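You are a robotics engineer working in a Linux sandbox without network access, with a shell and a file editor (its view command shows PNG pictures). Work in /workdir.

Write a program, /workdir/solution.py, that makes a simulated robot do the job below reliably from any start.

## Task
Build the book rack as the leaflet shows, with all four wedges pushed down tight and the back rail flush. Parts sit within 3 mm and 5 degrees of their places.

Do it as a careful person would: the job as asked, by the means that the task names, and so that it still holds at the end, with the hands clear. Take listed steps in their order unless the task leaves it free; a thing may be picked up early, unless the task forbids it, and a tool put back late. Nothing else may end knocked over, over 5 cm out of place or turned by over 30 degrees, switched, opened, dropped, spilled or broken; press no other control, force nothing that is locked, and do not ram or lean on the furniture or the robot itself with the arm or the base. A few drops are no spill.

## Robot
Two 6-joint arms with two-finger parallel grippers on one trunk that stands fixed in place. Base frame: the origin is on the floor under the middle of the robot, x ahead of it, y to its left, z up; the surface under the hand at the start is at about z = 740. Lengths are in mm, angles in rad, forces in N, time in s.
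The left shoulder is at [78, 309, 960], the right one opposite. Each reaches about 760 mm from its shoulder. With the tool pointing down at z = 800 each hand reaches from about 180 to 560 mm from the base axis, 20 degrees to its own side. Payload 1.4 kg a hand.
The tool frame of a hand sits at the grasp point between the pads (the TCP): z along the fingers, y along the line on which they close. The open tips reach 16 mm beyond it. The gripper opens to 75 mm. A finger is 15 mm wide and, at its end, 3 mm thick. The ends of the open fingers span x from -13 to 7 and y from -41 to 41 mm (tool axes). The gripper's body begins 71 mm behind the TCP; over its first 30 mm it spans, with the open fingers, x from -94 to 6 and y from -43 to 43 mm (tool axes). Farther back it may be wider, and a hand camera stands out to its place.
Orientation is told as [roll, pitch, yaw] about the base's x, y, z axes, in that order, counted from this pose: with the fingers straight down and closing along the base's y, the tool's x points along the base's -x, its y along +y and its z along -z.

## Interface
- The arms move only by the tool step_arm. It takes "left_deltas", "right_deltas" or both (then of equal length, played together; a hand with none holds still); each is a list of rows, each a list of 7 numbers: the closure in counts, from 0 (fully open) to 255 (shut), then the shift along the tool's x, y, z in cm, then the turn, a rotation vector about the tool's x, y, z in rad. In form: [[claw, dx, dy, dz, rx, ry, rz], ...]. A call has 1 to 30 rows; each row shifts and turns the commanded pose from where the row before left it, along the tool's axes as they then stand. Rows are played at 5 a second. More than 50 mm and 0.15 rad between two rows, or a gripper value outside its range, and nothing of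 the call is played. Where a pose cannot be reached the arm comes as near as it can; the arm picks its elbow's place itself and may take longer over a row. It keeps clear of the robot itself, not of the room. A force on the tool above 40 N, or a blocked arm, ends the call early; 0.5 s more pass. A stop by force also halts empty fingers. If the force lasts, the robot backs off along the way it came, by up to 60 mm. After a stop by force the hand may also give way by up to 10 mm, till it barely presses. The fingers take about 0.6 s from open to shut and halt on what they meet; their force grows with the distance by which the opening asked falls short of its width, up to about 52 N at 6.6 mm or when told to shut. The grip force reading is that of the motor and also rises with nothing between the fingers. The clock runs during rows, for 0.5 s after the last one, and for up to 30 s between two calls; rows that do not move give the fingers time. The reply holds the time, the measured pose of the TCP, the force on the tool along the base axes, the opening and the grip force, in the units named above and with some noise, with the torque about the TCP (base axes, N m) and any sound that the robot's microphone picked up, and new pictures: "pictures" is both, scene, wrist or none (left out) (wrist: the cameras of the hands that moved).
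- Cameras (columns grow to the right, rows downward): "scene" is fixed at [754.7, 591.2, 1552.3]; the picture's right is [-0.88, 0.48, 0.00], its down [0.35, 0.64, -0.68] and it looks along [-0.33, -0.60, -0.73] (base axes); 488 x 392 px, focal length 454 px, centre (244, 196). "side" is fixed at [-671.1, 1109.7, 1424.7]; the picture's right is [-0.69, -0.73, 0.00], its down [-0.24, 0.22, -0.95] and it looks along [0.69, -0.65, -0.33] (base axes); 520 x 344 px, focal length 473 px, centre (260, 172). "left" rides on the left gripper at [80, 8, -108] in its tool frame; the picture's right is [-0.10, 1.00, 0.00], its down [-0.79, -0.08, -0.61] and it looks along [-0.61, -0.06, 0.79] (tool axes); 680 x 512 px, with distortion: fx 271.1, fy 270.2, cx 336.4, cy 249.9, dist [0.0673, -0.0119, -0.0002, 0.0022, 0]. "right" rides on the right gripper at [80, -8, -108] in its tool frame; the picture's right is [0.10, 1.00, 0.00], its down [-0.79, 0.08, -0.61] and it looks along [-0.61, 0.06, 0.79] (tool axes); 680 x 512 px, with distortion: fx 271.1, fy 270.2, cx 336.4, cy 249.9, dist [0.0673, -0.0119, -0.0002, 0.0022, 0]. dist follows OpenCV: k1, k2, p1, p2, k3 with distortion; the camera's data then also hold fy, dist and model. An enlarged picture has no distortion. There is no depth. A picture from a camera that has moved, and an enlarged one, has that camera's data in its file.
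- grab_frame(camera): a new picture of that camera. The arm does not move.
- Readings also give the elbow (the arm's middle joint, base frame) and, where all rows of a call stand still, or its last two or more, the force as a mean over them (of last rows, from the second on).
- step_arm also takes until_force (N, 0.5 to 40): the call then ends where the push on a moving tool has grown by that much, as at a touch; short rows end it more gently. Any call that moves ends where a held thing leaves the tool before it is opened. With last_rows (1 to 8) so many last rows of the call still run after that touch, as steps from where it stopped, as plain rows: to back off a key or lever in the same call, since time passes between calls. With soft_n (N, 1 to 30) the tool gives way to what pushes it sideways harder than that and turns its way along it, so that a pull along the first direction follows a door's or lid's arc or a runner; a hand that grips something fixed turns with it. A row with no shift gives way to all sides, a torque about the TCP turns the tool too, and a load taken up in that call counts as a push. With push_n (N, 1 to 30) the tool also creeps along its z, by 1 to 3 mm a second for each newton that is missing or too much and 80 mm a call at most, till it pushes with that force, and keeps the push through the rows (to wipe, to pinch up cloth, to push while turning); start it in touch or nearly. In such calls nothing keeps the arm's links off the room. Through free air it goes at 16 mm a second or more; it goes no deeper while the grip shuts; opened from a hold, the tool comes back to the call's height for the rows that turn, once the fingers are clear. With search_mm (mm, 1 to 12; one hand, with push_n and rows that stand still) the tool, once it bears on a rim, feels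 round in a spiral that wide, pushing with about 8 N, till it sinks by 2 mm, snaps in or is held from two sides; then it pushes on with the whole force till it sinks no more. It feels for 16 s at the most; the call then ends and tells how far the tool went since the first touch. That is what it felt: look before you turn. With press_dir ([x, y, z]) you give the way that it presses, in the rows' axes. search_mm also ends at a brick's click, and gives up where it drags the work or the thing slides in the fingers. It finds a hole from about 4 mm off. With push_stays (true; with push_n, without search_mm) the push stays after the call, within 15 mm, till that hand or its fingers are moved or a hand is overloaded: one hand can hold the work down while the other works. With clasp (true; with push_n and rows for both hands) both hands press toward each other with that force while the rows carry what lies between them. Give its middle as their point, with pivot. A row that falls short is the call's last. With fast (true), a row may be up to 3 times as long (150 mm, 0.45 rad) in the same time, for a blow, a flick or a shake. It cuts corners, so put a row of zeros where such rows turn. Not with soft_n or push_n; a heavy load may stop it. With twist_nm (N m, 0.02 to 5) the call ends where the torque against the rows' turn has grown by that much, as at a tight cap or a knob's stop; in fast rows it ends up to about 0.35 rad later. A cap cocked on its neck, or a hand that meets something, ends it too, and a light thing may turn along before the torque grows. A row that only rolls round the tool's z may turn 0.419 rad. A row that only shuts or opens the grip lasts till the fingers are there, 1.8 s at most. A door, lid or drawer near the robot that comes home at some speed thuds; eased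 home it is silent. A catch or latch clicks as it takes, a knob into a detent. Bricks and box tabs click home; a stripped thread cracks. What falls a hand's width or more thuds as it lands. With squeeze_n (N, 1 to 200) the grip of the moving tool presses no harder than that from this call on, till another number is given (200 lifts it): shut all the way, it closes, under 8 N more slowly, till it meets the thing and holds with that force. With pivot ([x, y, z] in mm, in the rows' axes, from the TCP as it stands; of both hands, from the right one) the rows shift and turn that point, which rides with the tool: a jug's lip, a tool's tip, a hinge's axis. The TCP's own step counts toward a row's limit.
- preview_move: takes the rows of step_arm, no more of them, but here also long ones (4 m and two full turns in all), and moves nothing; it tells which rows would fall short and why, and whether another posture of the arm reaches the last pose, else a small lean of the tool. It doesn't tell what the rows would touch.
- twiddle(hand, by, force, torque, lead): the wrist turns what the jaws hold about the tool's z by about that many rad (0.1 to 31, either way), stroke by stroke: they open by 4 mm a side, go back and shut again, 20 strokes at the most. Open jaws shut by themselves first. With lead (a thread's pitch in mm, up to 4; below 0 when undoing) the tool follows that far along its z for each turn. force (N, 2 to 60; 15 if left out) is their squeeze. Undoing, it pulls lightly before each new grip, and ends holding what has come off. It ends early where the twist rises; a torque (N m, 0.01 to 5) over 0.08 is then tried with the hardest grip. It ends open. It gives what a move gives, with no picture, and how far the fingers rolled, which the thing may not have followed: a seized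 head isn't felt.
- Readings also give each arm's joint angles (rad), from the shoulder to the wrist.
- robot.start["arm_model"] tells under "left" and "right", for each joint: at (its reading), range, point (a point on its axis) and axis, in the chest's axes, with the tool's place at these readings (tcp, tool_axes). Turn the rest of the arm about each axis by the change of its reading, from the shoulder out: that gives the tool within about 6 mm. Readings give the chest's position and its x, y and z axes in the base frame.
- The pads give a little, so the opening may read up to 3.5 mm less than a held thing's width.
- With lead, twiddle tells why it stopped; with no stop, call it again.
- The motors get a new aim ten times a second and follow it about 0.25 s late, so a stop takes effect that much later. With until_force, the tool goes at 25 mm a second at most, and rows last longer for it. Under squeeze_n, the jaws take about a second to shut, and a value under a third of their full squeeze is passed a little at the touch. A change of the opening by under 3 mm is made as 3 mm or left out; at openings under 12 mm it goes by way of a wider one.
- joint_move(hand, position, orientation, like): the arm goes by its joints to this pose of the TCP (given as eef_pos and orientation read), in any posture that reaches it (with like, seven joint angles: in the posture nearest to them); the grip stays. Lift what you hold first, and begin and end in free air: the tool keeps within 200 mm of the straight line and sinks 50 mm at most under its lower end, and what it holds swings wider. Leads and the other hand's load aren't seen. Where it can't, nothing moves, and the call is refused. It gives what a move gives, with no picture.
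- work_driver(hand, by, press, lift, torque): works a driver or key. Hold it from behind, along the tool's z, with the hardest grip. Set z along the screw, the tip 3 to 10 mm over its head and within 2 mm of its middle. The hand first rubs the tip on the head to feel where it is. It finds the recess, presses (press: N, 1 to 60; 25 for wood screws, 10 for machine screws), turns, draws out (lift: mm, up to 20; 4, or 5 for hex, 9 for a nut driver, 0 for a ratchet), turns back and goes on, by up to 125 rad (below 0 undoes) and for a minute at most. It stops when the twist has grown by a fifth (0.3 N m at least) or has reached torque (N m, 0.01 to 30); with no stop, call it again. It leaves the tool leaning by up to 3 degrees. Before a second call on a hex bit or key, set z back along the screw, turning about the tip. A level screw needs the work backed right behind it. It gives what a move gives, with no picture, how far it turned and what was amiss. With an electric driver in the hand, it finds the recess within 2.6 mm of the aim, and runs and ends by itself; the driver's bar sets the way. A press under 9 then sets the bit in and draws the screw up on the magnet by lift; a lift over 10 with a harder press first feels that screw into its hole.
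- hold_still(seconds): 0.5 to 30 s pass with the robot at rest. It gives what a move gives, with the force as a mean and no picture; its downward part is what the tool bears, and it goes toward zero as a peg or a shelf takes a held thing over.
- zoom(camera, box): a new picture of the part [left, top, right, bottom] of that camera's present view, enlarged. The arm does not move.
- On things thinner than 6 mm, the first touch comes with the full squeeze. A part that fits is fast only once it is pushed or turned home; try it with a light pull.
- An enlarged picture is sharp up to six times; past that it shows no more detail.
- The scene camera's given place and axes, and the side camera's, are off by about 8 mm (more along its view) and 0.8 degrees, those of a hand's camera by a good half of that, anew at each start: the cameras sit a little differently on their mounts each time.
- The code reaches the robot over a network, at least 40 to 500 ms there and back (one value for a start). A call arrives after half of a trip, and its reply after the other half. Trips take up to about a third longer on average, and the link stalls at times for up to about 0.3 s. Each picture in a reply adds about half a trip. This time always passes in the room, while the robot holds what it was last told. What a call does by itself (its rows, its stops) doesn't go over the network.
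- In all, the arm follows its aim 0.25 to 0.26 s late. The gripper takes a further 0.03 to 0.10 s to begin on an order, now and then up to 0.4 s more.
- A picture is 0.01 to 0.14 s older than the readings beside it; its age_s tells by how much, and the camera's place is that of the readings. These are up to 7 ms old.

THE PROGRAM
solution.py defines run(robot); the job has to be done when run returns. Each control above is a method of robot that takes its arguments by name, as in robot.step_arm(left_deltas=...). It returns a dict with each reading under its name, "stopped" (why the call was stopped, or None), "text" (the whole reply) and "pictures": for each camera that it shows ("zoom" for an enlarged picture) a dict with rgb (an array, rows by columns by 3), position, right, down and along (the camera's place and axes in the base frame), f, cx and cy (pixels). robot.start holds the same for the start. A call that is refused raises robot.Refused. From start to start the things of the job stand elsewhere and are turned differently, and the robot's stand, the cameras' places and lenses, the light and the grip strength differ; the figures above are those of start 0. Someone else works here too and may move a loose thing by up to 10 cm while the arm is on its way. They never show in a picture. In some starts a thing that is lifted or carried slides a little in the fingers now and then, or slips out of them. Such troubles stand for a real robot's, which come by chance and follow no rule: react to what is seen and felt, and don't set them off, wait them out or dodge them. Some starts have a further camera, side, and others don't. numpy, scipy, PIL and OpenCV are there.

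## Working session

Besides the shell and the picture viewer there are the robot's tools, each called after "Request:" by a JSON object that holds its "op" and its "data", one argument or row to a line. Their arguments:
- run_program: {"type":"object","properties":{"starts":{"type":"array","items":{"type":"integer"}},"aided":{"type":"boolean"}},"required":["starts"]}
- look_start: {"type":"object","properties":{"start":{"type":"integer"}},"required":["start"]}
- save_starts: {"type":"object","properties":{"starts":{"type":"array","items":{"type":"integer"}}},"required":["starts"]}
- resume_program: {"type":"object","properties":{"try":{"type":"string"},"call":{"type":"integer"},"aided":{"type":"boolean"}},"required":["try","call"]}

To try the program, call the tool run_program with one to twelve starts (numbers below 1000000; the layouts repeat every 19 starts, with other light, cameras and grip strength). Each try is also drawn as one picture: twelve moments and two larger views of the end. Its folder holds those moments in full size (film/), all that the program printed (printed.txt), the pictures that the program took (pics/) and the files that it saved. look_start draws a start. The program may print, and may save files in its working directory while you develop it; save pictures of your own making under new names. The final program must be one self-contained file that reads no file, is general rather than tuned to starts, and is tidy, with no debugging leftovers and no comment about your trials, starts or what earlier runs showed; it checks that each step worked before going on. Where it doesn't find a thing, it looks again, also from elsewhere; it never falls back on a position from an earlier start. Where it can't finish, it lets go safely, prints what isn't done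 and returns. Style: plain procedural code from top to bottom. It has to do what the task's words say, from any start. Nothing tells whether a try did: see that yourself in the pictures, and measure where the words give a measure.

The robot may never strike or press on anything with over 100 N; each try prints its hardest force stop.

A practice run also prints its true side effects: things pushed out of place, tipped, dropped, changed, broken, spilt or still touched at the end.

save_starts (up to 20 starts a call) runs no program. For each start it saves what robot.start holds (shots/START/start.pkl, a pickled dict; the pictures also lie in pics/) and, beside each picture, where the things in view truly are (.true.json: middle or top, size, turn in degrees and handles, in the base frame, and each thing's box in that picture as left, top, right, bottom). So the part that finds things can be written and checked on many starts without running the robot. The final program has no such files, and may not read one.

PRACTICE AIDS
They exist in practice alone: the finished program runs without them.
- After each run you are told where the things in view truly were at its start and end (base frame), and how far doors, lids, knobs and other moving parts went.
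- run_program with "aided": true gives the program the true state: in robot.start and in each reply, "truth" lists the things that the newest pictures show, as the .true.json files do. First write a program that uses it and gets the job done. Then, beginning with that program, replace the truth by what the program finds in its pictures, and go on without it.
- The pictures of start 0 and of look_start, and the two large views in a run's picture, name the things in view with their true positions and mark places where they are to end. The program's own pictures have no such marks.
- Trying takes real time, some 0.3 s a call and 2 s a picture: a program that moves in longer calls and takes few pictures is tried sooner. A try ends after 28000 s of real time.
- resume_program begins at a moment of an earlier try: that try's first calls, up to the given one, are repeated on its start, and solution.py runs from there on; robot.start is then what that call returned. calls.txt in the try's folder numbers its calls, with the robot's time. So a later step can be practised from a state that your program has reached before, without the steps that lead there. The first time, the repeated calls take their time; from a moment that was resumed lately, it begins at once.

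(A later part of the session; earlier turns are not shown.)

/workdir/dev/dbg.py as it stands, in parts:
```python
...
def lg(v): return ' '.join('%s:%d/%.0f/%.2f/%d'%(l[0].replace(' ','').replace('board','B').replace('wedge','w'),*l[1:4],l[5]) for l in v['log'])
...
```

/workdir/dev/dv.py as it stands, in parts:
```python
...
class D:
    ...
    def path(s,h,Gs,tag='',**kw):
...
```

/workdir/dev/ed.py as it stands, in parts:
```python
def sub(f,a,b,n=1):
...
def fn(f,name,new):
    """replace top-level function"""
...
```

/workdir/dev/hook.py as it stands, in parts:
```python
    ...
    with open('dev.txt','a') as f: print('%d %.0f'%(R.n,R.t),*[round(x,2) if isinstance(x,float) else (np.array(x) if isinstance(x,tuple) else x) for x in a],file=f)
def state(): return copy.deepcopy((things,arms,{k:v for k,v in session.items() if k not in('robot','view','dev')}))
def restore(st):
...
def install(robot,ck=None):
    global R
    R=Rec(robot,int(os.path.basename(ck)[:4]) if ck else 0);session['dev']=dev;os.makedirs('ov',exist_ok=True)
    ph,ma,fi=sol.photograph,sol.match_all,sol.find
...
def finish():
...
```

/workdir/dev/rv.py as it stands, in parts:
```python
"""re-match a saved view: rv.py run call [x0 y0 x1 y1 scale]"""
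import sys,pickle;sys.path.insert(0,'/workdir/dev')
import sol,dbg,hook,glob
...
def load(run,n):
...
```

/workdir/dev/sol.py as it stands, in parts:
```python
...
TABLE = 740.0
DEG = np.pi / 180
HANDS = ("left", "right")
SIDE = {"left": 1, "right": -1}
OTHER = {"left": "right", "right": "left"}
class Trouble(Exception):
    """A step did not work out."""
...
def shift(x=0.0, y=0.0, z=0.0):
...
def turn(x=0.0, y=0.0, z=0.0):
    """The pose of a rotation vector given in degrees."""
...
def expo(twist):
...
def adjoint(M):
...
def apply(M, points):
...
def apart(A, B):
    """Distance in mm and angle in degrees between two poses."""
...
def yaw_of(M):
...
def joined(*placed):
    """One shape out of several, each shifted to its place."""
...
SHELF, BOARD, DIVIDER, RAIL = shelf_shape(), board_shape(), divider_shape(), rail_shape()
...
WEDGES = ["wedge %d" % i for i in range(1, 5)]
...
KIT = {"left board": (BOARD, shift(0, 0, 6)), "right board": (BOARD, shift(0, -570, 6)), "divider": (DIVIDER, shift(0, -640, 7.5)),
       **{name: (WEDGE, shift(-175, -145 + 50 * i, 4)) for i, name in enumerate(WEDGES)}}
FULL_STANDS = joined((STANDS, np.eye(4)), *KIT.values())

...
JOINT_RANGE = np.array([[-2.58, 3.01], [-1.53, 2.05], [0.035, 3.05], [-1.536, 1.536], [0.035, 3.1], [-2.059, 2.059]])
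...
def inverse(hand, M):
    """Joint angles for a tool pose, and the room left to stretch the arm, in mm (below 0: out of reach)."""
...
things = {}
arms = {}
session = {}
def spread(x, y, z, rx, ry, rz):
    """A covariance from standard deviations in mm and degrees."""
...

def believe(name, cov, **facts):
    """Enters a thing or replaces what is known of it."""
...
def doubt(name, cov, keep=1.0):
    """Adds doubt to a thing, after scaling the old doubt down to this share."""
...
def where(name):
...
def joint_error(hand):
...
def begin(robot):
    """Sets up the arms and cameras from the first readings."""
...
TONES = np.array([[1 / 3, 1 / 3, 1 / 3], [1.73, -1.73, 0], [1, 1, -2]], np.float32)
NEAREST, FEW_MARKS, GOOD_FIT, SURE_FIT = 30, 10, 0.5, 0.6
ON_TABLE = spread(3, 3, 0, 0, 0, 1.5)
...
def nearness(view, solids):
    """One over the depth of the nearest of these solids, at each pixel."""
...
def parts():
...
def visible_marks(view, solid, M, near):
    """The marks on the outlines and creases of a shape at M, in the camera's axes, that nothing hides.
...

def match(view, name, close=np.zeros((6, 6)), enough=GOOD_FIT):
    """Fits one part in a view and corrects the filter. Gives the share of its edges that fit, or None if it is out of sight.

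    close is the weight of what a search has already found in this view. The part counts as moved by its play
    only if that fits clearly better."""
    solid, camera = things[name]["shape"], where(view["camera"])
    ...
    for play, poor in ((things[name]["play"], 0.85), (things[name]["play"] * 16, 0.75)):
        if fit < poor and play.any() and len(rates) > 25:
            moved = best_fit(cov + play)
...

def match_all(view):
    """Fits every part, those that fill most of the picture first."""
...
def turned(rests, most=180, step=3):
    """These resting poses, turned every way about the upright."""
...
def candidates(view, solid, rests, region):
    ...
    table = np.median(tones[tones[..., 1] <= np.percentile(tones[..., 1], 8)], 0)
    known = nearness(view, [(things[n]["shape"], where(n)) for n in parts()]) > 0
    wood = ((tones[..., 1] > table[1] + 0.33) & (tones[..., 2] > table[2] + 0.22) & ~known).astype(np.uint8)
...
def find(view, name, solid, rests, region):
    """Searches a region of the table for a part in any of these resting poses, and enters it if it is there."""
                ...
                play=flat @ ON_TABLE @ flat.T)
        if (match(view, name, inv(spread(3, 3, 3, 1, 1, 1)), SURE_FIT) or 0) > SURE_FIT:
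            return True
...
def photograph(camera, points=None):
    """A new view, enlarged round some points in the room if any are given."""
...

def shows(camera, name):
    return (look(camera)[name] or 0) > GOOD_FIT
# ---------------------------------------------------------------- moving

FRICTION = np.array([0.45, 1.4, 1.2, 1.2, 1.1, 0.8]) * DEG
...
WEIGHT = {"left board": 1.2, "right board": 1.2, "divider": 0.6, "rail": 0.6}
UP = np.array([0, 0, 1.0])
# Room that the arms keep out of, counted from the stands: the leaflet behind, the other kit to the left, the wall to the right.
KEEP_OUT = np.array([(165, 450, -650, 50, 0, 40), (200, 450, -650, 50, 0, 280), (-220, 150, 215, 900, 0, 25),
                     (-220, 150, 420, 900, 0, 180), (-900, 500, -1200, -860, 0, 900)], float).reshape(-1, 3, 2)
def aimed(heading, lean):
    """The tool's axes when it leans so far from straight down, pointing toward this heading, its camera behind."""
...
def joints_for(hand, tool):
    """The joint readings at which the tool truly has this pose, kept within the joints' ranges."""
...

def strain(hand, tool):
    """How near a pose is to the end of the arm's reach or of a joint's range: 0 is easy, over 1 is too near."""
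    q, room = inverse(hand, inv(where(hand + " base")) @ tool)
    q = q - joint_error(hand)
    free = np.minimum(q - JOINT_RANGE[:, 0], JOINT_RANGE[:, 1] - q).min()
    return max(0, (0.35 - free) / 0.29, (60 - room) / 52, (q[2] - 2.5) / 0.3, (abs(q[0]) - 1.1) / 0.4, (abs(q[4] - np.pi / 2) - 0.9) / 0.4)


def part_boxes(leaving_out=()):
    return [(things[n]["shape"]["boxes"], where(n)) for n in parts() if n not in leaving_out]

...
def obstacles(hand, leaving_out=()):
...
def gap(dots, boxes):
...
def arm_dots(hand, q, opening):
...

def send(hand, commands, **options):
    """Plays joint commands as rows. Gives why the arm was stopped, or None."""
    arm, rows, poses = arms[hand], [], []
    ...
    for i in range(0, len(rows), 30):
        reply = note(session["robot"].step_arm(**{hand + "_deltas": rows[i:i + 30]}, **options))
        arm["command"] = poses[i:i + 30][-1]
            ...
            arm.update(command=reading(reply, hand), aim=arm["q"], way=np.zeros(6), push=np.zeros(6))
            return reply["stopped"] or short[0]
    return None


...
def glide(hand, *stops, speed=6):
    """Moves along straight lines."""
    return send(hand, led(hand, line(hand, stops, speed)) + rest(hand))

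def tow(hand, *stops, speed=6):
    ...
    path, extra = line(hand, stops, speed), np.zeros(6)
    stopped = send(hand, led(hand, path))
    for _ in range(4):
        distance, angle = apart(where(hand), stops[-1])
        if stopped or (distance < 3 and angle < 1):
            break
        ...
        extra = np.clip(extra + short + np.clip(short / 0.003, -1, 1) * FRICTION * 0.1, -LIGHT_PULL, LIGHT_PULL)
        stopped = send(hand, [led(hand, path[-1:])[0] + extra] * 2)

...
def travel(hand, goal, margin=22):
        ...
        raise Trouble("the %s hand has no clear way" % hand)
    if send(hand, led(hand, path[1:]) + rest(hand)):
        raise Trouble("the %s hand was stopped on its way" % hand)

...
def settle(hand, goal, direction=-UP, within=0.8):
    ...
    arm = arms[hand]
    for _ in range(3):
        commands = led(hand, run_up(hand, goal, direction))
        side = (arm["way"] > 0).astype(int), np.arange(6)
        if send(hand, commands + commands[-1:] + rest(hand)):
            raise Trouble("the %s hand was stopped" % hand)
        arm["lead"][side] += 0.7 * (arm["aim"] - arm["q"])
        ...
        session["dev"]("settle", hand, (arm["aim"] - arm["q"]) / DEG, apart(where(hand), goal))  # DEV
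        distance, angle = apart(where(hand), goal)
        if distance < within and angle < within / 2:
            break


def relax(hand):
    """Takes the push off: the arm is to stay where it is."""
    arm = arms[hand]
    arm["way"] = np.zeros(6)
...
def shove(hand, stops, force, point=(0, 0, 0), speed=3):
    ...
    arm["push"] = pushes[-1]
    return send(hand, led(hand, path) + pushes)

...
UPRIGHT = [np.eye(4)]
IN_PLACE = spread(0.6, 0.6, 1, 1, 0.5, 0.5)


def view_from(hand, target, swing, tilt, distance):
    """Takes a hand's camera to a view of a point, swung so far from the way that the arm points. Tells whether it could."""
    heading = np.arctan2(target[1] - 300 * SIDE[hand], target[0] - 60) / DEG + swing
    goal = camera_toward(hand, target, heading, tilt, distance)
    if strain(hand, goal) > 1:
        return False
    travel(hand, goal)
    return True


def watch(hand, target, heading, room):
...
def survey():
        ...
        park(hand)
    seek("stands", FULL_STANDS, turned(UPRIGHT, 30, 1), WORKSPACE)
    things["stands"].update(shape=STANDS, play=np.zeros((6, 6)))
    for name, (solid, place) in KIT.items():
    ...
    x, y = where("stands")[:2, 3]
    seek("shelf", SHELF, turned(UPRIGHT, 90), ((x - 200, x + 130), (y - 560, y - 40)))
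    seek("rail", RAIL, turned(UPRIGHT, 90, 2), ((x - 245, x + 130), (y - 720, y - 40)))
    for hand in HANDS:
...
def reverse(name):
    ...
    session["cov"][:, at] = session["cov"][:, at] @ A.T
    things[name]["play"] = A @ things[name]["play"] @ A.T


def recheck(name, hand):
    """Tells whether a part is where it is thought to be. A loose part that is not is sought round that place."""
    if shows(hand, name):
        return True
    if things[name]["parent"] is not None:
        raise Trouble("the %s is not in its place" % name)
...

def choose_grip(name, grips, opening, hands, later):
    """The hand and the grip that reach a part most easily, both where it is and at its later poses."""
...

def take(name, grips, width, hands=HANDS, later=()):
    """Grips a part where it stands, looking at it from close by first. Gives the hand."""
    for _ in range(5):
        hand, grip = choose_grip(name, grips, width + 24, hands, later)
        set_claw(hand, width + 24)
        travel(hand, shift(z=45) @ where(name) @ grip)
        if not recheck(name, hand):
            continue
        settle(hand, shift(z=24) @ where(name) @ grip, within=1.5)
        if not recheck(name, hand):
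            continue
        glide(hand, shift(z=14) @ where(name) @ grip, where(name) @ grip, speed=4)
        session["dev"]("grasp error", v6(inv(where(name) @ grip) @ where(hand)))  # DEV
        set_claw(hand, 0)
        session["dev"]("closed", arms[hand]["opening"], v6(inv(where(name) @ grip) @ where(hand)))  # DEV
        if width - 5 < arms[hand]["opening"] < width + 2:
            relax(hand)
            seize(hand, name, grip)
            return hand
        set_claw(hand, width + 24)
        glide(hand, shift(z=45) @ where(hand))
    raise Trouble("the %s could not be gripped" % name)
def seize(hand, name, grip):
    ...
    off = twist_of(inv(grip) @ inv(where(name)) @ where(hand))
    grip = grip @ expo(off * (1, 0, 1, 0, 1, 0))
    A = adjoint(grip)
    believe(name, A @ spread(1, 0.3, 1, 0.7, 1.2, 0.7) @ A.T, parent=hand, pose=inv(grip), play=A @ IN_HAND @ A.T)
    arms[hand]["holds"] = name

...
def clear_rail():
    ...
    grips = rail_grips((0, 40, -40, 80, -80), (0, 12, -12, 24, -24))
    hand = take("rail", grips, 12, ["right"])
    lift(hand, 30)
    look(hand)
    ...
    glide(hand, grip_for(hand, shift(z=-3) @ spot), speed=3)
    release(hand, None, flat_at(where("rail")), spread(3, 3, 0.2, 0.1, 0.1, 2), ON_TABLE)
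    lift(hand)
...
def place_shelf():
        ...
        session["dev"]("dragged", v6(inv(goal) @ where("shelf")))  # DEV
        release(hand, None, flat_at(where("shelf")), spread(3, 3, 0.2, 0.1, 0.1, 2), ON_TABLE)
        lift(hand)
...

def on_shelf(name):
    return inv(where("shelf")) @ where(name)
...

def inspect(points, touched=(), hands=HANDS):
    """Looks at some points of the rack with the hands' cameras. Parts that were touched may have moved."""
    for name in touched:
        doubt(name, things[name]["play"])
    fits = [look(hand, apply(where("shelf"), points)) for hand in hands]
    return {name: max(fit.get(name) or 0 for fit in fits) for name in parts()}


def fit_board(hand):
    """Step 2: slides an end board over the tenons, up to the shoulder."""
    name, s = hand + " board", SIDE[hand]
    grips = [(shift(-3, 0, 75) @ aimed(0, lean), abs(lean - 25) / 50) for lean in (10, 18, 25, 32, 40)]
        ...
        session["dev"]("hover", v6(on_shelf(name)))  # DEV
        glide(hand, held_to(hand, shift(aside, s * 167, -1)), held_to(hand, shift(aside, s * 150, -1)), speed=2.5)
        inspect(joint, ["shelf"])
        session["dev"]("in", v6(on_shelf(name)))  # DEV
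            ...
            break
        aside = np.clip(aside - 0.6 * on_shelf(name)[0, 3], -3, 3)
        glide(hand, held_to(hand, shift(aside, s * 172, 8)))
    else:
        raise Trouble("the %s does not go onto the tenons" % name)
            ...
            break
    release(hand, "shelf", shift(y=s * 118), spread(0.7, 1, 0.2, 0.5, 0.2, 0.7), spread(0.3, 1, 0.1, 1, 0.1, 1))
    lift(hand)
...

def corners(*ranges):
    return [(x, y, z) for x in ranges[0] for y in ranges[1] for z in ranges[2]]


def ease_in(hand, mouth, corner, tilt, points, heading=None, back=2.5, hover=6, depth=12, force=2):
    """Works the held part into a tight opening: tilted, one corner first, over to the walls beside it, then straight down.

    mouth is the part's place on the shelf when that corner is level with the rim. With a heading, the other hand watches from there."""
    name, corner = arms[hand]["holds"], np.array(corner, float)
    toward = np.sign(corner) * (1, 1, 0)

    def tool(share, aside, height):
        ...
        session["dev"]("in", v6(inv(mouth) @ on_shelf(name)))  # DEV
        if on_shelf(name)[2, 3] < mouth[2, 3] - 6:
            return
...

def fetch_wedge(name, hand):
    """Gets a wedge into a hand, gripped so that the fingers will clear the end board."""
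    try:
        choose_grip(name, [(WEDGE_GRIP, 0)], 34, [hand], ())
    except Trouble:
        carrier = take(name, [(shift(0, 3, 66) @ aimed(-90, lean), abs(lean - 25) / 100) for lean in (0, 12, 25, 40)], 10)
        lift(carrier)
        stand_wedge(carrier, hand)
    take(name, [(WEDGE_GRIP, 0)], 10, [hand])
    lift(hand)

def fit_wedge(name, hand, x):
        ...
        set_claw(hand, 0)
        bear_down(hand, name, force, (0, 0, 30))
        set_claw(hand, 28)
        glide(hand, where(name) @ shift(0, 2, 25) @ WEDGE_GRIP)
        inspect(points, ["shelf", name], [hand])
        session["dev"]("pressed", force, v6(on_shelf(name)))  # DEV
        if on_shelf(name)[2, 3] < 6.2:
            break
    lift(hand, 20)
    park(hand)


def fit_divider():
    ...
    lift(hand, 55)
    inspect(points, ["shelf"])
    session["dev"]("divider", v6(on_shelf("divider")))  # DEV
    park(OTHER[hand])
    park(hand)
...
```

View /workdir/pics/m.png

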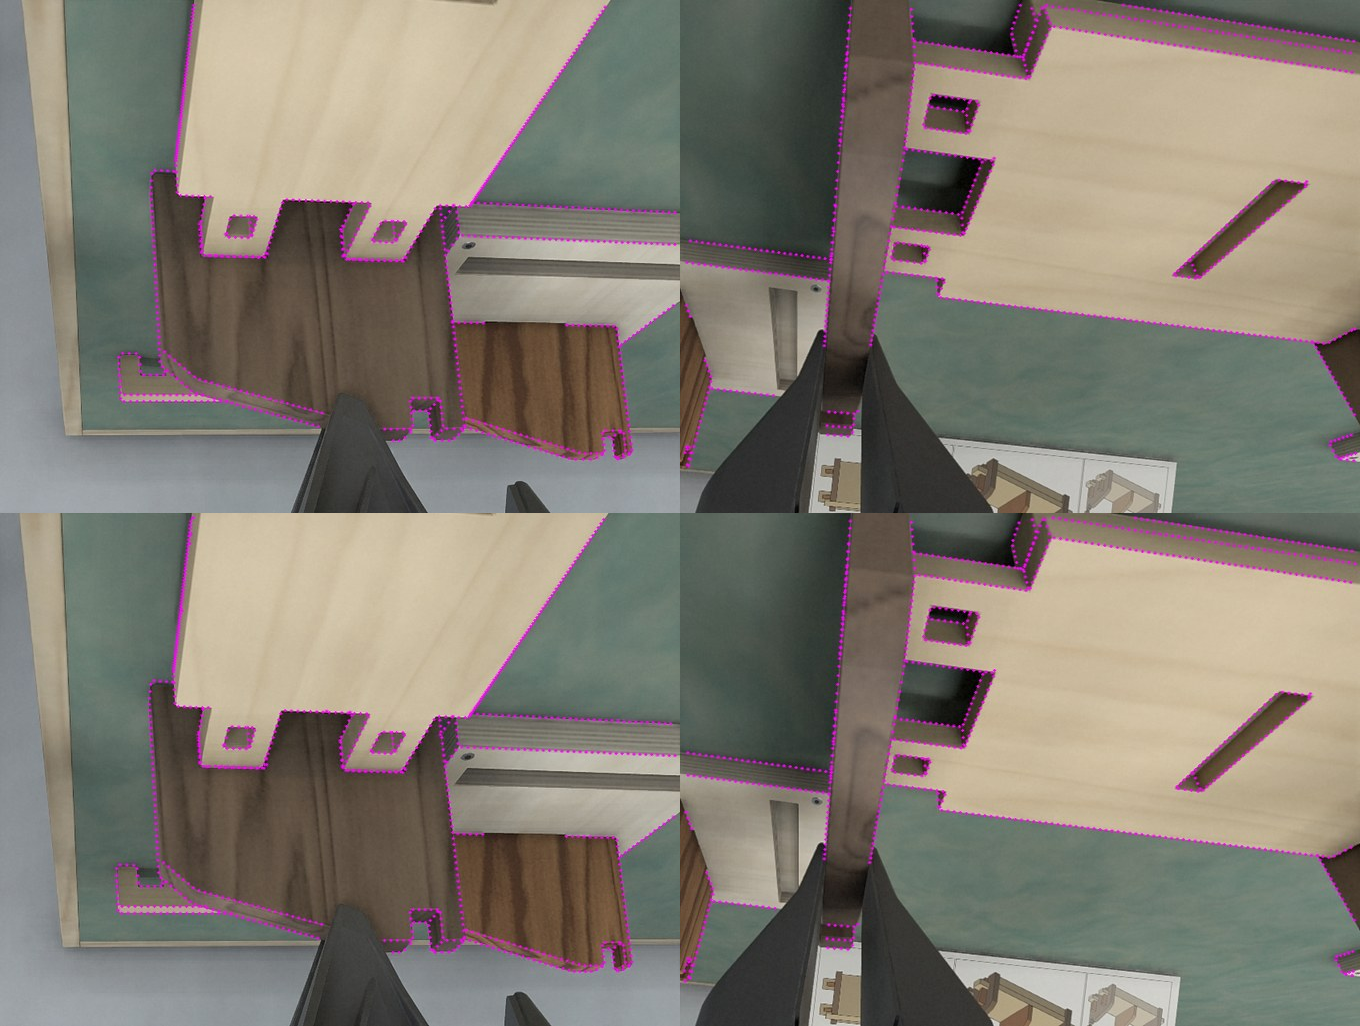

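```bash
cd /workdir; cat > /tmp/e.py <<'F'
import sys;sys.path.insert(0,'/workdir/dev')
from ed import *
# --- vision: only suspects may have moved
sub('d_vision.py','def match(view, name, close=np.zeros((6, 6)), enough=GOOD_FIT):','def match(view, name, free=False, close=np.zeros((6, 6)), enough=GOOD_FIT):')
sub('d_vision.py','''    close is the weight of what a search has already found in this view. The part counts as moved by its play
    only if that fits clearly better."""''','''    A free part counts as moved by its play if that fits clearly better. close is the weight of what a search
    has already found in this view."""''')
sub('d_vision.py','if fit < poor and play.any() and len(rates) > 25:','if free and fit < poor and play.any() and len(rates) > 25:')
fn('d_vision.py','match_all','''
def match_all(view, suspects=()):
    """Fits every part, those that fill most of the picture first. Loose parts, held ones and the suspects may have moved."""
    camera, empty = inv(where(view["camera"])), np.zeros_like(view["robot"])
    size = {n: len(visible_marks(view, things[n]["shape"], camera @ where(n), empty)["edge"]) for n in parts()}
    free = [n for n in size if n in suspects or things[n]["parent"] in (None, *HANDS)]
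    return {n: match(view, n, n in free) if size[n] >= FEW_MARKS else None for n in sorted(size, key=size.get, reverse=True)}
''')
sub('d_vision.py','if (match(view, name, inv(spread(3, 3, 3, 1, 1, 1)), SURE_FIT) or 0) > SURE_FIT:','if (match(view, name, False, inv(spread(3, 3, 3, 1, 1, 1)), SURE_FIT) or 0) > SURE_FIT:')
sub('d_vision.py','known = nearness(view, [(things[n]["shape"], where(n)) for n in parts()]) > 0','known = nearness(view, [(things[n]["shape"], where(n)) for n in parts()]) + view["robot"] > 0')
fn('d_vision.py','look','''
def look(camera, points=None, suspects=()):
    """Takes a picture and fits the parts in it. Gives the share of each part's edges that fit."""
    view = photograph(camera, points)
    session["view"] = view  # DEV
    return match_all(view, suspects)
''')
fn('d_vision.py','shows','''
def shows(camera, name):
    return (look(camera, None, [name])[name] or 0) > CLOSE_FIT
''')
sub('d_vision.py','NEAREST, FEW_MARKS, GOOD_FIT, SURE_FIT = 30, 10, 0.5, 0.6','NEAREST, FEW_MARKS, GOOD_FIT, SURE_FIT, CLOSE_FIT = 30, 10, 0.5, 0.6, 0.68')
sub('c_filter.py','''def believe(name''','''def about(M, cov):
    """A covariance told in the axes of this pose on a thing, in the thing's own axes."""
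    return adjoint(M) @ cov @ adjoint(M).T


def believe(name''')
sub('g_hands.py','''    A = adjoint(grip)
    believe(name, A @ spread(1, 0.3, 1, 0.7, 1.2, 0.7) @ A.T, parent=hand, pose=inv(grip), play=A @ IN_HAND @ A.T)
''','''    believe(name, about(grip, spread(1, 0.3, 1, 0.7, 1.2, 0.7)), parent=hand, pose=inv(grip), play=about(grip, IN_HAND))
''')
sub('g_hands.py','''    things[name]["play"] = A @ things[name]["play"] @ A.T
''','''    things[name]["play"] = about(turn(z=180), things[name]["play"])
''')
sub('g_hands.py','travel(hand, shift(z=45) @ where(name) @ grip)','travel(hand, shift(z=62) @ where(name) @ grip)')
sub('f_steps.py','IN_PLACE = spread(0.6, 0.6, 1, 1, 0.5, 0.5)','IN_PLACE = spread(0.6, 0.6, 0.5, 2, 0.7, 0.5)')
# --- motion
fn('e_motion.py','strain','''
def strain(hand, tool):
    """How near a pose is to the end of the arm's reach, to a joint's limit or to the trunk: 0 is easy, over 1 is too near."""
    q, room = inverse(hand, inv(where(hand + " base")) @ tool)
    q = q - joint_error(hand)
    free = np.minimum(q - JOINT_RANGE[:, 0], JOINT_RANGE[:, 1] - q).min()
    trunk = norm(np.maximum(np.abs((tool @ arms[hand]["mount"])[:3, 3]) - TRUNK, 0))
    return max(0, (0.35 - free) / 0.29, (60 - room) / 52, (q[2] - 2.5) / 0.3, (abs(q[0]) - 1.1) / 0.4,
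               (abs(q[4] - np.pi / 2) - 0.9) / 0.4, (90 - trunk) / 50)
''')
sub('e_motion.py','UP = np.array([0, 0, 1.0])\n','UP = np.array([0, 0, 1.0])\nTRUNK = np.array([110, 400, 1010])\n')
sub('e_motion.py','''    if send(hand, led(hand, path[1:]) + rest(hand)):
        raise Trouble("the %s hand was stopped on its way" % hand)''','''    if send(hand, led(hand, path[1:]) + rest(hand)) or np.abs(arms[hand]["q"] - path[-1]).max() > 4 * DEG:
        raise Trouble("the %s hand was stopped on its way" % hand)''')
sub('e_motion.py','''        if send(hand, commands + commands[-1:] + rest(hand)):
''','''        if send(hand, commands + commands[-1:] + rest(hand)) or apart(where(hand), goal)[0] > 12:
''')
# --- survey
fn('f_steps.py','view_from','''
def view_from(hand, target, swing, tilt, distance):
    """Takes a hand's camera to a view of a point, swung so far from the way that the arm points. Tells whether it could."""
    heading = np.arctan2(target[1] - 300 * SIDE[hand], target[0] - 60) / DEG + swing
    goal = camera_toward(hand, target, heading, tilt, distance)
    if strain(hand, goal) > 1 or clearance(hand, joints_for(hand, goal), 75, obstacles(hand)) < 40:
        return False
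    travel(hand, goal)
    return True
''')
sub('f_steps.py','''    seek("stands", FULL_STANDS, turned(UPRIGHT, 30, 1), WORKSPACE)
''','''    seek("shelf", SHELF, turned(UPRIGHT, 90), WORKSPACE)
    seek("stands", FULL_STANDS, turned(UPRIGHT, 30, 1), WORKSPACE)
''')
sub('f_steps.py','''    seek("shelf", SHELF, turned(UPRIGHT, 90), ((x - 200, x + 130), (y - 560, y - 40)))
''','')
# --- steps
sub('h_steps.py','fits = [look(hand, apply(where("shelf"), points)) for hand in hands]','fits = [look(hand, apply(where("shelf"), points), touched) for hand in hands]')
sub('h_steps.py','''        glide(hand, held_to(hand, shift(aside, s * 167, -1)), held_to(hand, shift(aside, s * 150, -1)), speed=2.5)
''','''        way = [held_to(hand, shift(aside + x, s * y, -2)) for x, y in ((0, 167), (0, 157), (2.5, 153), (-2.5, 149), (0, 144))]
        shove(hand, way, where("shelf")[:3, :3] @ (0, -s, -1.5), apply(things[name]["pose"], (0, 0, 20)), 2.5)
''')
sub('h_steps.py','''        aside = np.clip(aside - 0.6 * on_shelf(name)[0, 3], -3, 3)
''','''        aside = np.clip(aside - 0.6 * on_shelf(name)[0, 3], -3, 3)
        relax(hand)
''')
sub('h_steps.py','''    for _ in range(3):
        tow(hand, held_to(hand, shift(0, s * 113, 0)), speed=4)''','''    relax(hand)
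    for _ in range(3):
        tow(hand, held_to(hand, shift(0, s * 113, 0)), speed=4)''')
sub('h_steps.py','bear_down(hand, name, force, (0, 0, 30))','bear_down(hand, name, force, (0, 15, 30))')
sub('h_steps.py','inspect(points, ["shelf", name], [hand])','inspect(points, ["shelf", name, hand + " board"], [hand])')
sub('h_steps.py','''spread(0.7, 1, 0.2, 0.5, 0.2, 0.7), spread(0.3, 1, 0.1, 1, 0.1, 1))''','''spread(0.7, 1, 0.2, 0.5, 0.2, 0.7), about(shift(z=39), spread(0.3, 0.4, 0.1, 1, 0.1, 0.4)))''')
F
python3 /tmp/e.py && sh dev/build.sh && cat > /tmp/t.py <<'F'
import sys,time;sys.path.insert(0,'/workdir/dev')
import rv,sol,hook,pickle,dbg
from sol import *
from dbg import v6
for n in (3,5,7):
    v=rv.load('027_start102',n);t=time.time()
    print(find(v,'shelf',SHELF,turned(UPRIGHT,90),WORKSPACE),dbg.lg(v),time.time()-t);v['log']=[]
    print(find(v,'stands',FULL_STANDS,turned(UPRIGHT,30,1),WORKSPACE),dbg.lg(v),time.time()-t)
    print([v6(where(n)) for n in parts()])
F
python3 /tmp/t.py
```

```text
True shelf:65/2/0.86/1 2.2848989963531494
True stands:159/2/0.87/2 4.10988187789917
[array([514.1 , 243.75, 739.98,   0.03,  -0.01,  18.69]), array([497.87, 465.66, 740.01,  -0.05,   0.  ,  -0.46])]
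True shelf:221/3/0.96/1 1.6508729457855225
True stands:443/7/0.94/2 2.244781732559204
[array([527.48, 240.88, 740.04,   0.04,   0.05,  20.33]), array([505.43, 462.3 , 739.96,   0.  ,  -0.05,   1.41])]
True shelf:236/4/0.90/0 0.8420133590698242
False  1.3838694095611572
[array([532.23, 242.23, 740.  ,  -0.  ,  -0.  ,  20.73])]
```

```bash
cd /workdir; cat > /tmp/e.py <<'F'
import sys;sys.path.insert(0,'/workdir/dev')
from ed import *
sub('a_geo.py','''FULL_STANDS = joined''','''SHAPES = {"shelf": SHELF, "rail": RAIL, **{name: solid for name, (solid, _) in KIT.items()}}
FULL_STANDS = joined''')
sub('e_motion.py','''"""Plays joint commands as rows. Gives why the arm was stopped, or None."""''','''"""Plays joint commands as rows."""''')
sub('e_motion.py','''            return reply["stopped"] or short[0]
    return None
''','''            raise Trouble("the %s hand was stopped: %s" % (hand, reply["stopped"] or short[0]))
        if arm["holds"] and arm["opening"] < EMPTY:
            raise Trouble("the %s has slipped out of the %s hand" % (arm["holds"], hand))
''')
sub('e_motion.py','def send(hand, commands, **options):','def send(hand, commands):')
sub('e_motion.py','rows[i:i + 30]}, **options))','rows[i:i + 30]}))')
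sub('e_motion.py','UP = np.array([0, 0, 1.0])\n','EMPTY = 3\nUP = np.array([0, 0, 1.0])\n')
sub('e_motion.py','    return send(hand, led(hand, line(hand, stops, speed)) + rest(hand))','    send(hand, led(hand, line(hand, stops, speed)) + rest(hand))')
sub('e_motion.py','    return send(hand, led(hand, path) + pushes)','    send(hand, led(hand, path) + pushes)')
sub('e_motion.py','    stopped = send(hand, led(hand, path))','    send(hand, led(hand, path))')
sub('e_motion.py','if stopped or (distance < 3 and angle < 1):','if distance < 3 and angle < 1:')
sub('e_motion.py','        stopped = send(hand, [led','        send(hand, [led')
sub('e_motion.py','''    if send(hand, led(hand, path[1:]) + rest(hand)) or np.abs(arms[hand]["q"] - path[-1]).max() > 4 * DEG:
        raise Trouble("the %s hand was stopped on its way" % hand)''','''    send(hand, led(hand, path[1:]) + rest(hand))
    if np.abs(arms[hand]["q"] - path[-1]).max() > 4 * DEG:
        raise Trouble("the %s hand has met something" % hand)''')
sub('e_motion.py','''        if send(hand, commands + commands[-1:] + rest(hand)) or apart(where(hand), goal)[0] > 12:
            raise Trouble("the %s hand was stopped" % hand)
''','''        send(hand, commands + commands[-1:] + rest(hand))
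        distance, angle = apart(where(hand), goal)
        if distance > 12:
            raise Trouble("the %s hand has met something" % hand)
''')
sub('e_motion.py','''  # DEV
        distance, angle = apart(where(hand), goal)
        if distance < within''','''  # DEV
        if distance < within''')
fn('g_hands.py','recheck','''
def recheck(name, hand):
    if not shows(hand, name):
        raise Trouble("the %s is not where it was" % name)
''')
fn('g_hands.py','take','''
def take(name, grips, width, hands=HANDS, later=()):
    """Grips a part where it stands, looking at it from close by first. Gives the hand."""
    if things[name]["parent"] in hands:
        return things[name]["parent"]
    hand, grip = choose_grip(name, grips, width + 24, [hand for hand in hands if not arms[hand]["holds"]], later)
    set_claw(hand, width + 24)
    travel(hand, shift(z=62) @ where(name) @ grip)
    recheck(name, hand)
    settle(hand, shift(z=24) @ where(name) @ grip, within=1.5)
    recheck(name, hand)
    glide(hand, shift(z=14) @ where(name) @ grip, where(name) @ grip, speed=4)
    session["dev"]("grasp error", v6(inv(where(name) @ grip) @ where(hand)))  # DEV
    set_claw(hand, 0)
    session["dev"]("closed", arms[hand]["opening"], v6(inv(where(name) @ grip) @ where(hand)))  # DEV
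    if not width - 5 < arms[hand]["opening"] < width + 2:
        raise Trouble("the %s hand missed the %s" % (hand, name))
    relax(hand)
    seize(hand, name, grip)
    return hand
''')
sub('g_hands.py','''    grip = grip @ expo(off * (1, 0, 1, 0, 1, 0))
''','''    grip = grip @ expo(off * (1, 0, 1, 0, 1, 0))
    things[name]["before"] = {key: things[name][key] for key in ("parent", "pose", "play")}
''')
fn('g_hands.py','flat_at','''
def leave_on_table(hand):
    M = where(arms[hand]["holds"])
    release(hand, None, shift(M[0, 3], M[1, 3], TABLE) @ turn(z=yaw_of(M)), spread(3, 3, 0.2, 0.1, 0.1, 2), ON_TABLE)
''')
sub('h_steps.py','''release(hand, None, flat_at(where("rail")), spread(3, 3, 0.2, 0.1, 0.1, 2), ON_TABLE)''','leave_on_table(hand)')
sub('h_steps.py','''release(hand, None, flat_at(where("shelf")), spread(3, 3, 0.2, 0.1, 0.1, 2), ON_TABLE)''','leave_on_table(hand)')
sub('h_steps.py','''    hand = take("rail", grips, 12, ["right"])
''','''    if min(apart(spot, where("rail"))[0] for spot in spots) < 40 and not arms["right"]["holds"]:
        return
    hand = take("rail", grips, 12, ["right"])
''')
fn('h_steps.py','inspect','''
def inspect(points, touched=(), hands=HANDS):
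    """Looks at some points of the rack with the hands' cameras. Parts that were touched may have moved."""
    for name in touched:
        doubt(name, things[name]["play"])
    fits = [look(hand, apply(where("shelf"), points), touched) for hand in hands]
    for name in ("shelf", *touched):
        seen = [fit[name] for fit in fits if fit[name] is not None]
        if seen and max(seen) < GOOD_FIT:
            raise Trouble("the %s is not where it was" % name)
''')
fn('h_steps.py','fit_board','''
def start_board(hand, joint):
    """Brings the held end board onto the ends of the tenons, with the other hand watching."""
    name, s, aside = hand + " board", SIDE[hand], 0.0
    lift(hand, 30)
    travel(hand, held_to(hand, shift(0, s * 178, 20)))
    watch(OTHER[hand], apply(where("shelf"), (0, s * 145, 45)), s * 75, 100)
    inspect(joint, [name])
    for _ in range(6):
        settle(hand, held_to(hand, shift(aside, s * 169, 4)), within=1.3)
        inspect(joint)
        session["dev"]("hover", v6(on_shelf(name)))  # DEV
        way = [held_to(hand, shift(aside + x, s * y, -2)) for x, y in ((0, 167), (0, 157), (2.5, 153), (-2.5, 149), (0, 144))]
        shove(hand, way, where("shelf")[:3, :3] @ (0, -s, -1.5), apply(things[name]["pose"], (0, 0, 20)), 2.5)
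        relax(hand)
        inspect(joint, ["shelf"])
        session["dev"]("in", v6(on_shelf(name)))  # DEV
        if on_tenons(name):
            return
        aside = np.clip(aside - 0.6 * on_shelf(name)[0, 3], -3, 3)
        glide(hand, held_to(hand, shift(aside, s * 172, 8)))
    raise Trouble("the %s does not go onto the tenons" % name)


def on_tenons(name):
    x, y, z = on_shelf(name)[:3, 3]
    return abs(x) < 5 and abs(y) < 159 and z < 5


def fit_board(hand):
    """Step 2: slides an end board over the tenons, up to the shoulder."""
    name, s = hand + " board", SIDE[hand]
    grips = [(shift(-3, 0, 75) @ aimed(0, lean), abs(lean - 25) / 50) for lean in (10, 18, 25, 32, 40)]
    joint = corners((-75, 75), (s * 80, s * 175), (0, 125))
    if not any(on_tenons(side + " board") for side in HANDS):
        place_shelf()
    take(name, grips, 15, [hand], [where("shelf") @ shift(y=s * y) for y in (117, 175)])
    if not on_tenons(name):
        start_board(hand, joint)
    for _ in range(3):
        tow(hand, held_to(hand, shift(0, s * 113, 0)), speed=4)
        things["shelf"]["pose"] = where("shelf") @ shift(y=s * min(0, s * on_shelf(name)[1, 3] - 117.5))
        inspect(joint, ["shelf"])
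        session["dev"]("home", v6(on_shelf(name)))  # DEV
        if s * on_shelf(name)[1, 3] < 118.7:
            break
    release(hand, "shelf", shift(y=on_shelf(name)[1, 3]), spread(0.7, 1, 0.2, 0.5, 0.2, 0.7), about(shift(z=39), spread(0.3, 0.4, 0.1, 1, 0.1, 0.4)))
    lift(hand)
    inspect(joint, ["shelf", name])
    session["dev"]("left", v6(on_shelf(name)))  # DEV
    if s * on_shelf(name)[1, 3] > 119.5:
        raise Trouble("the %s is not up to the shoulder" % name)
    park(OTHER[hand])
    park(hand)
''')
sub('h_steps.py','''def corners(*ranges):
    return [(x, y, z) for x in ranges[0] for y in ranges[1] for z in ranges[2]]


''','')
sub('h_steps.py','''def on_shelf(name):''','''def corners(*ranges):
    return list(product(*ranges))


def above(name, place):
    """How far the highest corner of a part stands above where it would be at this place on the shelf."""
    dots = things[name]["shape"]["dots"]
    return np.max((apply(on_shelf(name), dots) - apply(place, dots))[:, 2])


def on_shelf(name):''')
sub('h_steps.py','if on_shelf(name)[2, 3] < mouth[2, 3] - 6:','if above(name, mouth) < -5:')
fn('h_steps.py','fetch_wedge','''
def fetch_wedge(name, hand):
    """Gets a wedge into a hand, gripped so that the fingers will clear the end board."""
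    if things[name]["parent"] == OTHER[hand] or (things[name]["parent"] != hand and not ranked_grips(name, [(WEDGE_GRIP, 0)], 34, [hand])):
        carrier = take(name, [(shift(0, 3, 66) @ aimed(-90, lean), abs(lean - 25) / 100) for lean in (0, 12, 25, 40)], 10)
        lift(carrier)
        stand_wedge(carrier, hand)
    take(name, [(WEDGE_GRIP, 0)], 10, [hand])
    lift(hand)
''')
fn('g_hands.py','choose_grip','''
def ranked_grips(name, grips, opening, hands, later=()):
    """The hands and grips that reach a part, both where it is and at its later poses, the easiest first."""
    options, ranked = [], []
    for hand, yaw, (grip, cost) in product(hands, (0, 180) if name in WEDGES + ["rail"] else (0,), grips):
        worst = max(strain(hand, M @ grip) for M in (where(name) @ turn(z=yaw), *later))
        if worst < 1:
            options.append((worst + cost, hand, grip, yaw))
    boxes = {hand: obstacles(hand, [name]) for hand in hands}
    for cost, hand, grip, yaw in sorted(options, key=lambda option: option[0])[:25]:
        room = min(clearance(hand, joints_for(hand, shift(z=z) @ where(name) @ turn(z=yaw) @ grip), opening, boxes[hand]) for z in (0, 30))
        if room > 3:
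            ranked.append((cost + max(0, 14 - room) / 10, hand, grip, yaw))
    return sorted(ranked, key=lambda option: option[0])
''')
sub('g_hands.py','''    hand, grip = choose_grip(name, grips, width + 24, [hand for hand in hands if not arms[hand]["holds"]], later)
''','''    ranked = ranked_grips(name, grips, width + 24, [hand for hand in hands if not arms[hand]["holds"]], later)
    if not ranked:
        raise Trouble("no hand can reach the " + name)
    _, hand, grip, yaw = ranked[0]
    session["dev"]("grip", name, ranked[0][0], hand, yaw)  # DEV
    if yaw:
        reverse(name)
''')
sub('h_steps.py','''        if on_shelf(name)[2, 3] < 6.2:
            break
    lift(hand, 20)
    park(hand)
''','''        if on_shelf(name)[2, 3] < 6.2:
            lift(hand, 20)
            return park(hand)
    raise Trouble("the %s does not go down" % name)
''')
sub('h_steps.py','''    inspect(points, ["shelf"])
    session["dev"]("divider", v6(on_shelf("divider")))  # DEV
''','''    inspect(points, ["shelf", "divider", "left board", "right board"])
    session["dev"]("divider", v6(on_shelf("divider")), v6(on_shelf("left board")), v6(on_shelf("right board")))  # DEV
    if above("divider", seat) > 2.5:
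        raise Trouble("the divider is not down on the shelf")
''')
sub('h_steps.py','''    inspect(points, ["shelf"])
    session["dev"]("rail", v6(on_shelf("rail")))  # DEV
''','''    inspect(points, ["shelf", "rail", "left board", "right board"])
    session["dev"]("rail", v6(on_shelf("rail")), above("rail", seat))  # DEV
    if above("rail", seat) > 2.5:
        raise Trouble("the rail is not flush")
''')
open('/workdir/src/i_run.py','w').write('''# ---------------------------------------------------------------- when something goes wrong

def locate(name, near):
    """Finds a part again: where it was last, or else on the table round a point. What sits on it has gone with it."""
    spot = apply(where(name), SHAPES[name]["dots"]).mean(0)
    for hand, swing in product(sorted(HANDS, key=lambda hand: -SIDE[hand] * spot[1]), (0, 30)):
        if name in parts() and not arms[hand]["holds"] and view_from(hand, spot, -swing * SIDE[hand], 42, 330):
            seen = shows(hand, name)
            park(hand)
            if seen:
                return
    riders = [n for n in SHAPES if things[n]["parent"] == name]
    solid = joined((SHAPES[name], np.eye(4)), *[(SHAPES[n], things[n]["pose"]) for n in riders if n not in WEDGES])
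    rests = turned([turn(z=yaw_of(where(name)))], 90 if name == "shelf" else 180)
    for n in riders:
        things[n]["shape"] = None
    seek(name, solid, rests, near[:2, None] + (-140, 140))
    for n in (name, *riders):
        things[n]["shape"] = SHAPES[n]
    for hand in HANDS:
        park(hand)


def back_off():
    """Takes both hands clear of the work. A hand keeps what it carries, but not what rests on the table."""
    for hand in HANDS:
        name = arms[hand]["holds"]
        if name and arms[hand]["opening"] < EMPTY:
            believe(name, things[name]["before"]["play"] + spread(1, 1, 1, 1, 1, 1), **things[name]["before"])
            arms[hand]["holds"] = None
        relax(hand)
        if arms[hand]["holds"] and where(name)[2, 3] < TABLE + 3:
            leave_on_table(hand)
        if not arms[hand]["holds"] and arms[hand]["opening"] < 30:
            set_claw(hand, 34)
        if where(hand)[2, 3] < TABLE + 180:
            lift(hand, 55)
    for hand in sorted(HANDS, key=lambda hand: -where(hand)[2, 3]):
        park(hand)


def recover(name):
    """Backs off and makes sure again where the shelf and a part are."""
    if name not in things:
        return back_off()
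    near = {n: where(n)[:3, 3] for n in ("shelf", name)}
    back_off()
    for n in near:
        if things[n]["parent"] not in HANDS:
            locate(n, near[n])


def let_go():
    """Stands what a hand still holds on a free spot of the table, and takes the hands clear."""
    back_off()
    for hand in HANDS:
        if arms[hand]["holds"]:
            boxes = obstacles(hand)
            spots = [shift(x, y * SIDE[hand], TABLE) @ turn(z=yaw) for x, y, yaw in product((380, 440, 500), range(0, 600, 50), range(0, 360, 45))]
            spot = max(spots, key=lambda M: -1 if strain(hand, grip_for(hand, M)) > 1
                       else gap(arm_dots(hand, joints_for(hand, grip_for(hand, M)), 40), boxes))
            travel(hand, grip_for(hand, shift(z=20) @ spot))
            glide(hand, grip_for(hand, shift(z=-3) @ spot), speed=3)
            leave_on_table(hand)
            lift(hand)
            park(hand)


# ---------------------------------------------------------------- the job

TRIES = 4
STEPS = [("find the kit", None, survey, ()),
         ("clear the rail away", "rail", clear_rail, ()),
         ("set the shelf in place", "shelf", place_shelf, ()),
         ("fit the left end board", "left board", fit_board, ("left",)),
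         ("fit the right end board", "right board", fit_board, ("right",)),
         ("fit the right back wedge", "wedge 4", fit_wedge, ("wedge 4", "right", 32)),
         ("fit the right front wedge", "wedge 3", fit_wedge, ("wedge 3", "right", -32)),
         ("fit the left back wedge", "wedge 2", fit_wedge, ("wedge 2", "left", 32)),
         ("fit the left front wedge", "wedge 1", fit_wedge, ("wedge 1", "left", -32)),
         ("fit the divider", "divider", fit_divider, ()),
         ("fit the back rail", "rail", fit_rail, ())]


def attempt(name, step, arguments):
    """Does a step, starting it afresh when something goes wrong. Tells whether it worked."""
    for again in range(TRIES):
        try:
            if again:
                recover(name)
            step(*arguments)
            return True
        except (Trouble, session["robot"].Refused) as trouble:
            print("Trouble:", trouble)
            session["dev"]("TROUBLE", trouble)  # DEV
            session["checkpoint"]("trouble")  # DEV
    return False


def run(robot):
    begin(robot)
    work(0)  # DEV
def work(first):  # DEV
    for number, (text, name, step, arguments) in enumerate(STEPS):
        if number < first: continue  # DEV
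        if not attempt(name, step, arguments):
            attempt(None, let_go, ())
            print("Not done:", ", ".join(text for text, *_ in STEPS[number:]))
            return
        session["checkpoint"](text)  # DEV
    print("The book rack is built.")
''')
s=open('/workdir/dev/hook.py').read()
s=s.replace("session['dev']=dev;","session['dev']=dev;session['checkpoint']=checkpoint;").replace("('robot','view','dev')","('robot','view','dev','checkpoint')")
open('/workdir/dev/hook.py','w').write(s)
F
python3 /tmp/e.py && sh dev/build.sh && python3 -c "
import sys;sys.path.insert(0,'/workdir/dev');import sol"; cat > dev/wrap.sh <<'F'
# wrap.sh [run ck first]
cd /workdir; sh dev/build.sh
if [ -z "$1" ]; then A="hook.install(robot);begin(hook.R);first=0"; else A="hook.install(robot,'/workdir/runs/$1/ck/$(printf %04d $2).pkl');first=$3"; fi
cat > solution.py <<G
import sys
sys.path.insert(0,'/workdir/dev')
import sol,hook
from sol import *
def run(robot):
    $A
    $4
    try: work(first)
    finally: hook.finish()
G
F
grep CHECK runs/027_start104/dev.txt runs/027_start99/dev.txt | cut -c1-90
```

```text
runs/027_start104/dev.txt:17 51 CHECKPOINT survey real 50
runs/027_start104/dev.txt:38 106 CHECKPOINT rail cleared real 110
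runs/027_start104/dev.txt:60 165 CHECKPOINT shelf real 183
runs/027_start104/dev.txt:110 284 CHECKPOINT left board real 382
runs/027_start104/dev.txt:147 375 CHECKPOINT right board real 530
runs/027_start104/dev.txt:206 536 CHECKPOINT wedge 4 real 761
runs/027_start104/dev.txt:267 696 CHECKPOINT wedge 3 real 970
runs/027_start104/dev.txt:304 786 CHECKPOINT wedge 2 real 1089
runs/027_start104/dev.txt:341 876 CHECKPOINT wedge 1 real 1206
runs/027_start104/dev.txt:377 969 CHECKPOINT divider real 1363
runs/027_start104/dev.txt:471 1216 CHECKPOINT rail real 1841
runs/027_start99/dev.txt:21 56 CHECKPOINT survey real 65
runs/027_start99/dev.txt:45 115 CHECKPOINT rail cleared real 133
runs/027_start99/dev.txt:64 161 CHECKPOINT shelf real 196
runs/027_start99/dev.txt:99 235 CHECKPOINT left board real 332
runs/027_start99/dev.txt:179 372 CHECKPOINT right board real 594
runs/027_start99/dev.txt:241 516 CHECKPOINT wedge 4 real 799
runs/027_start99/dev.txt:278 598 CHECKPOINT wedge 3 real 913
runs/027_start99/dev.txt:314 670 CHECKPOINT wedge 2 real 1010
runs/027_start99/dev.txt:351 743 CHECKPOINT wedge 1 real 1114
runs/027_start99/dev.txt:390 828 CHECKPOINT divider real 1236
runs/027_start99/dev.txt:442 946 CHECKPOINT rail real 1468
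```

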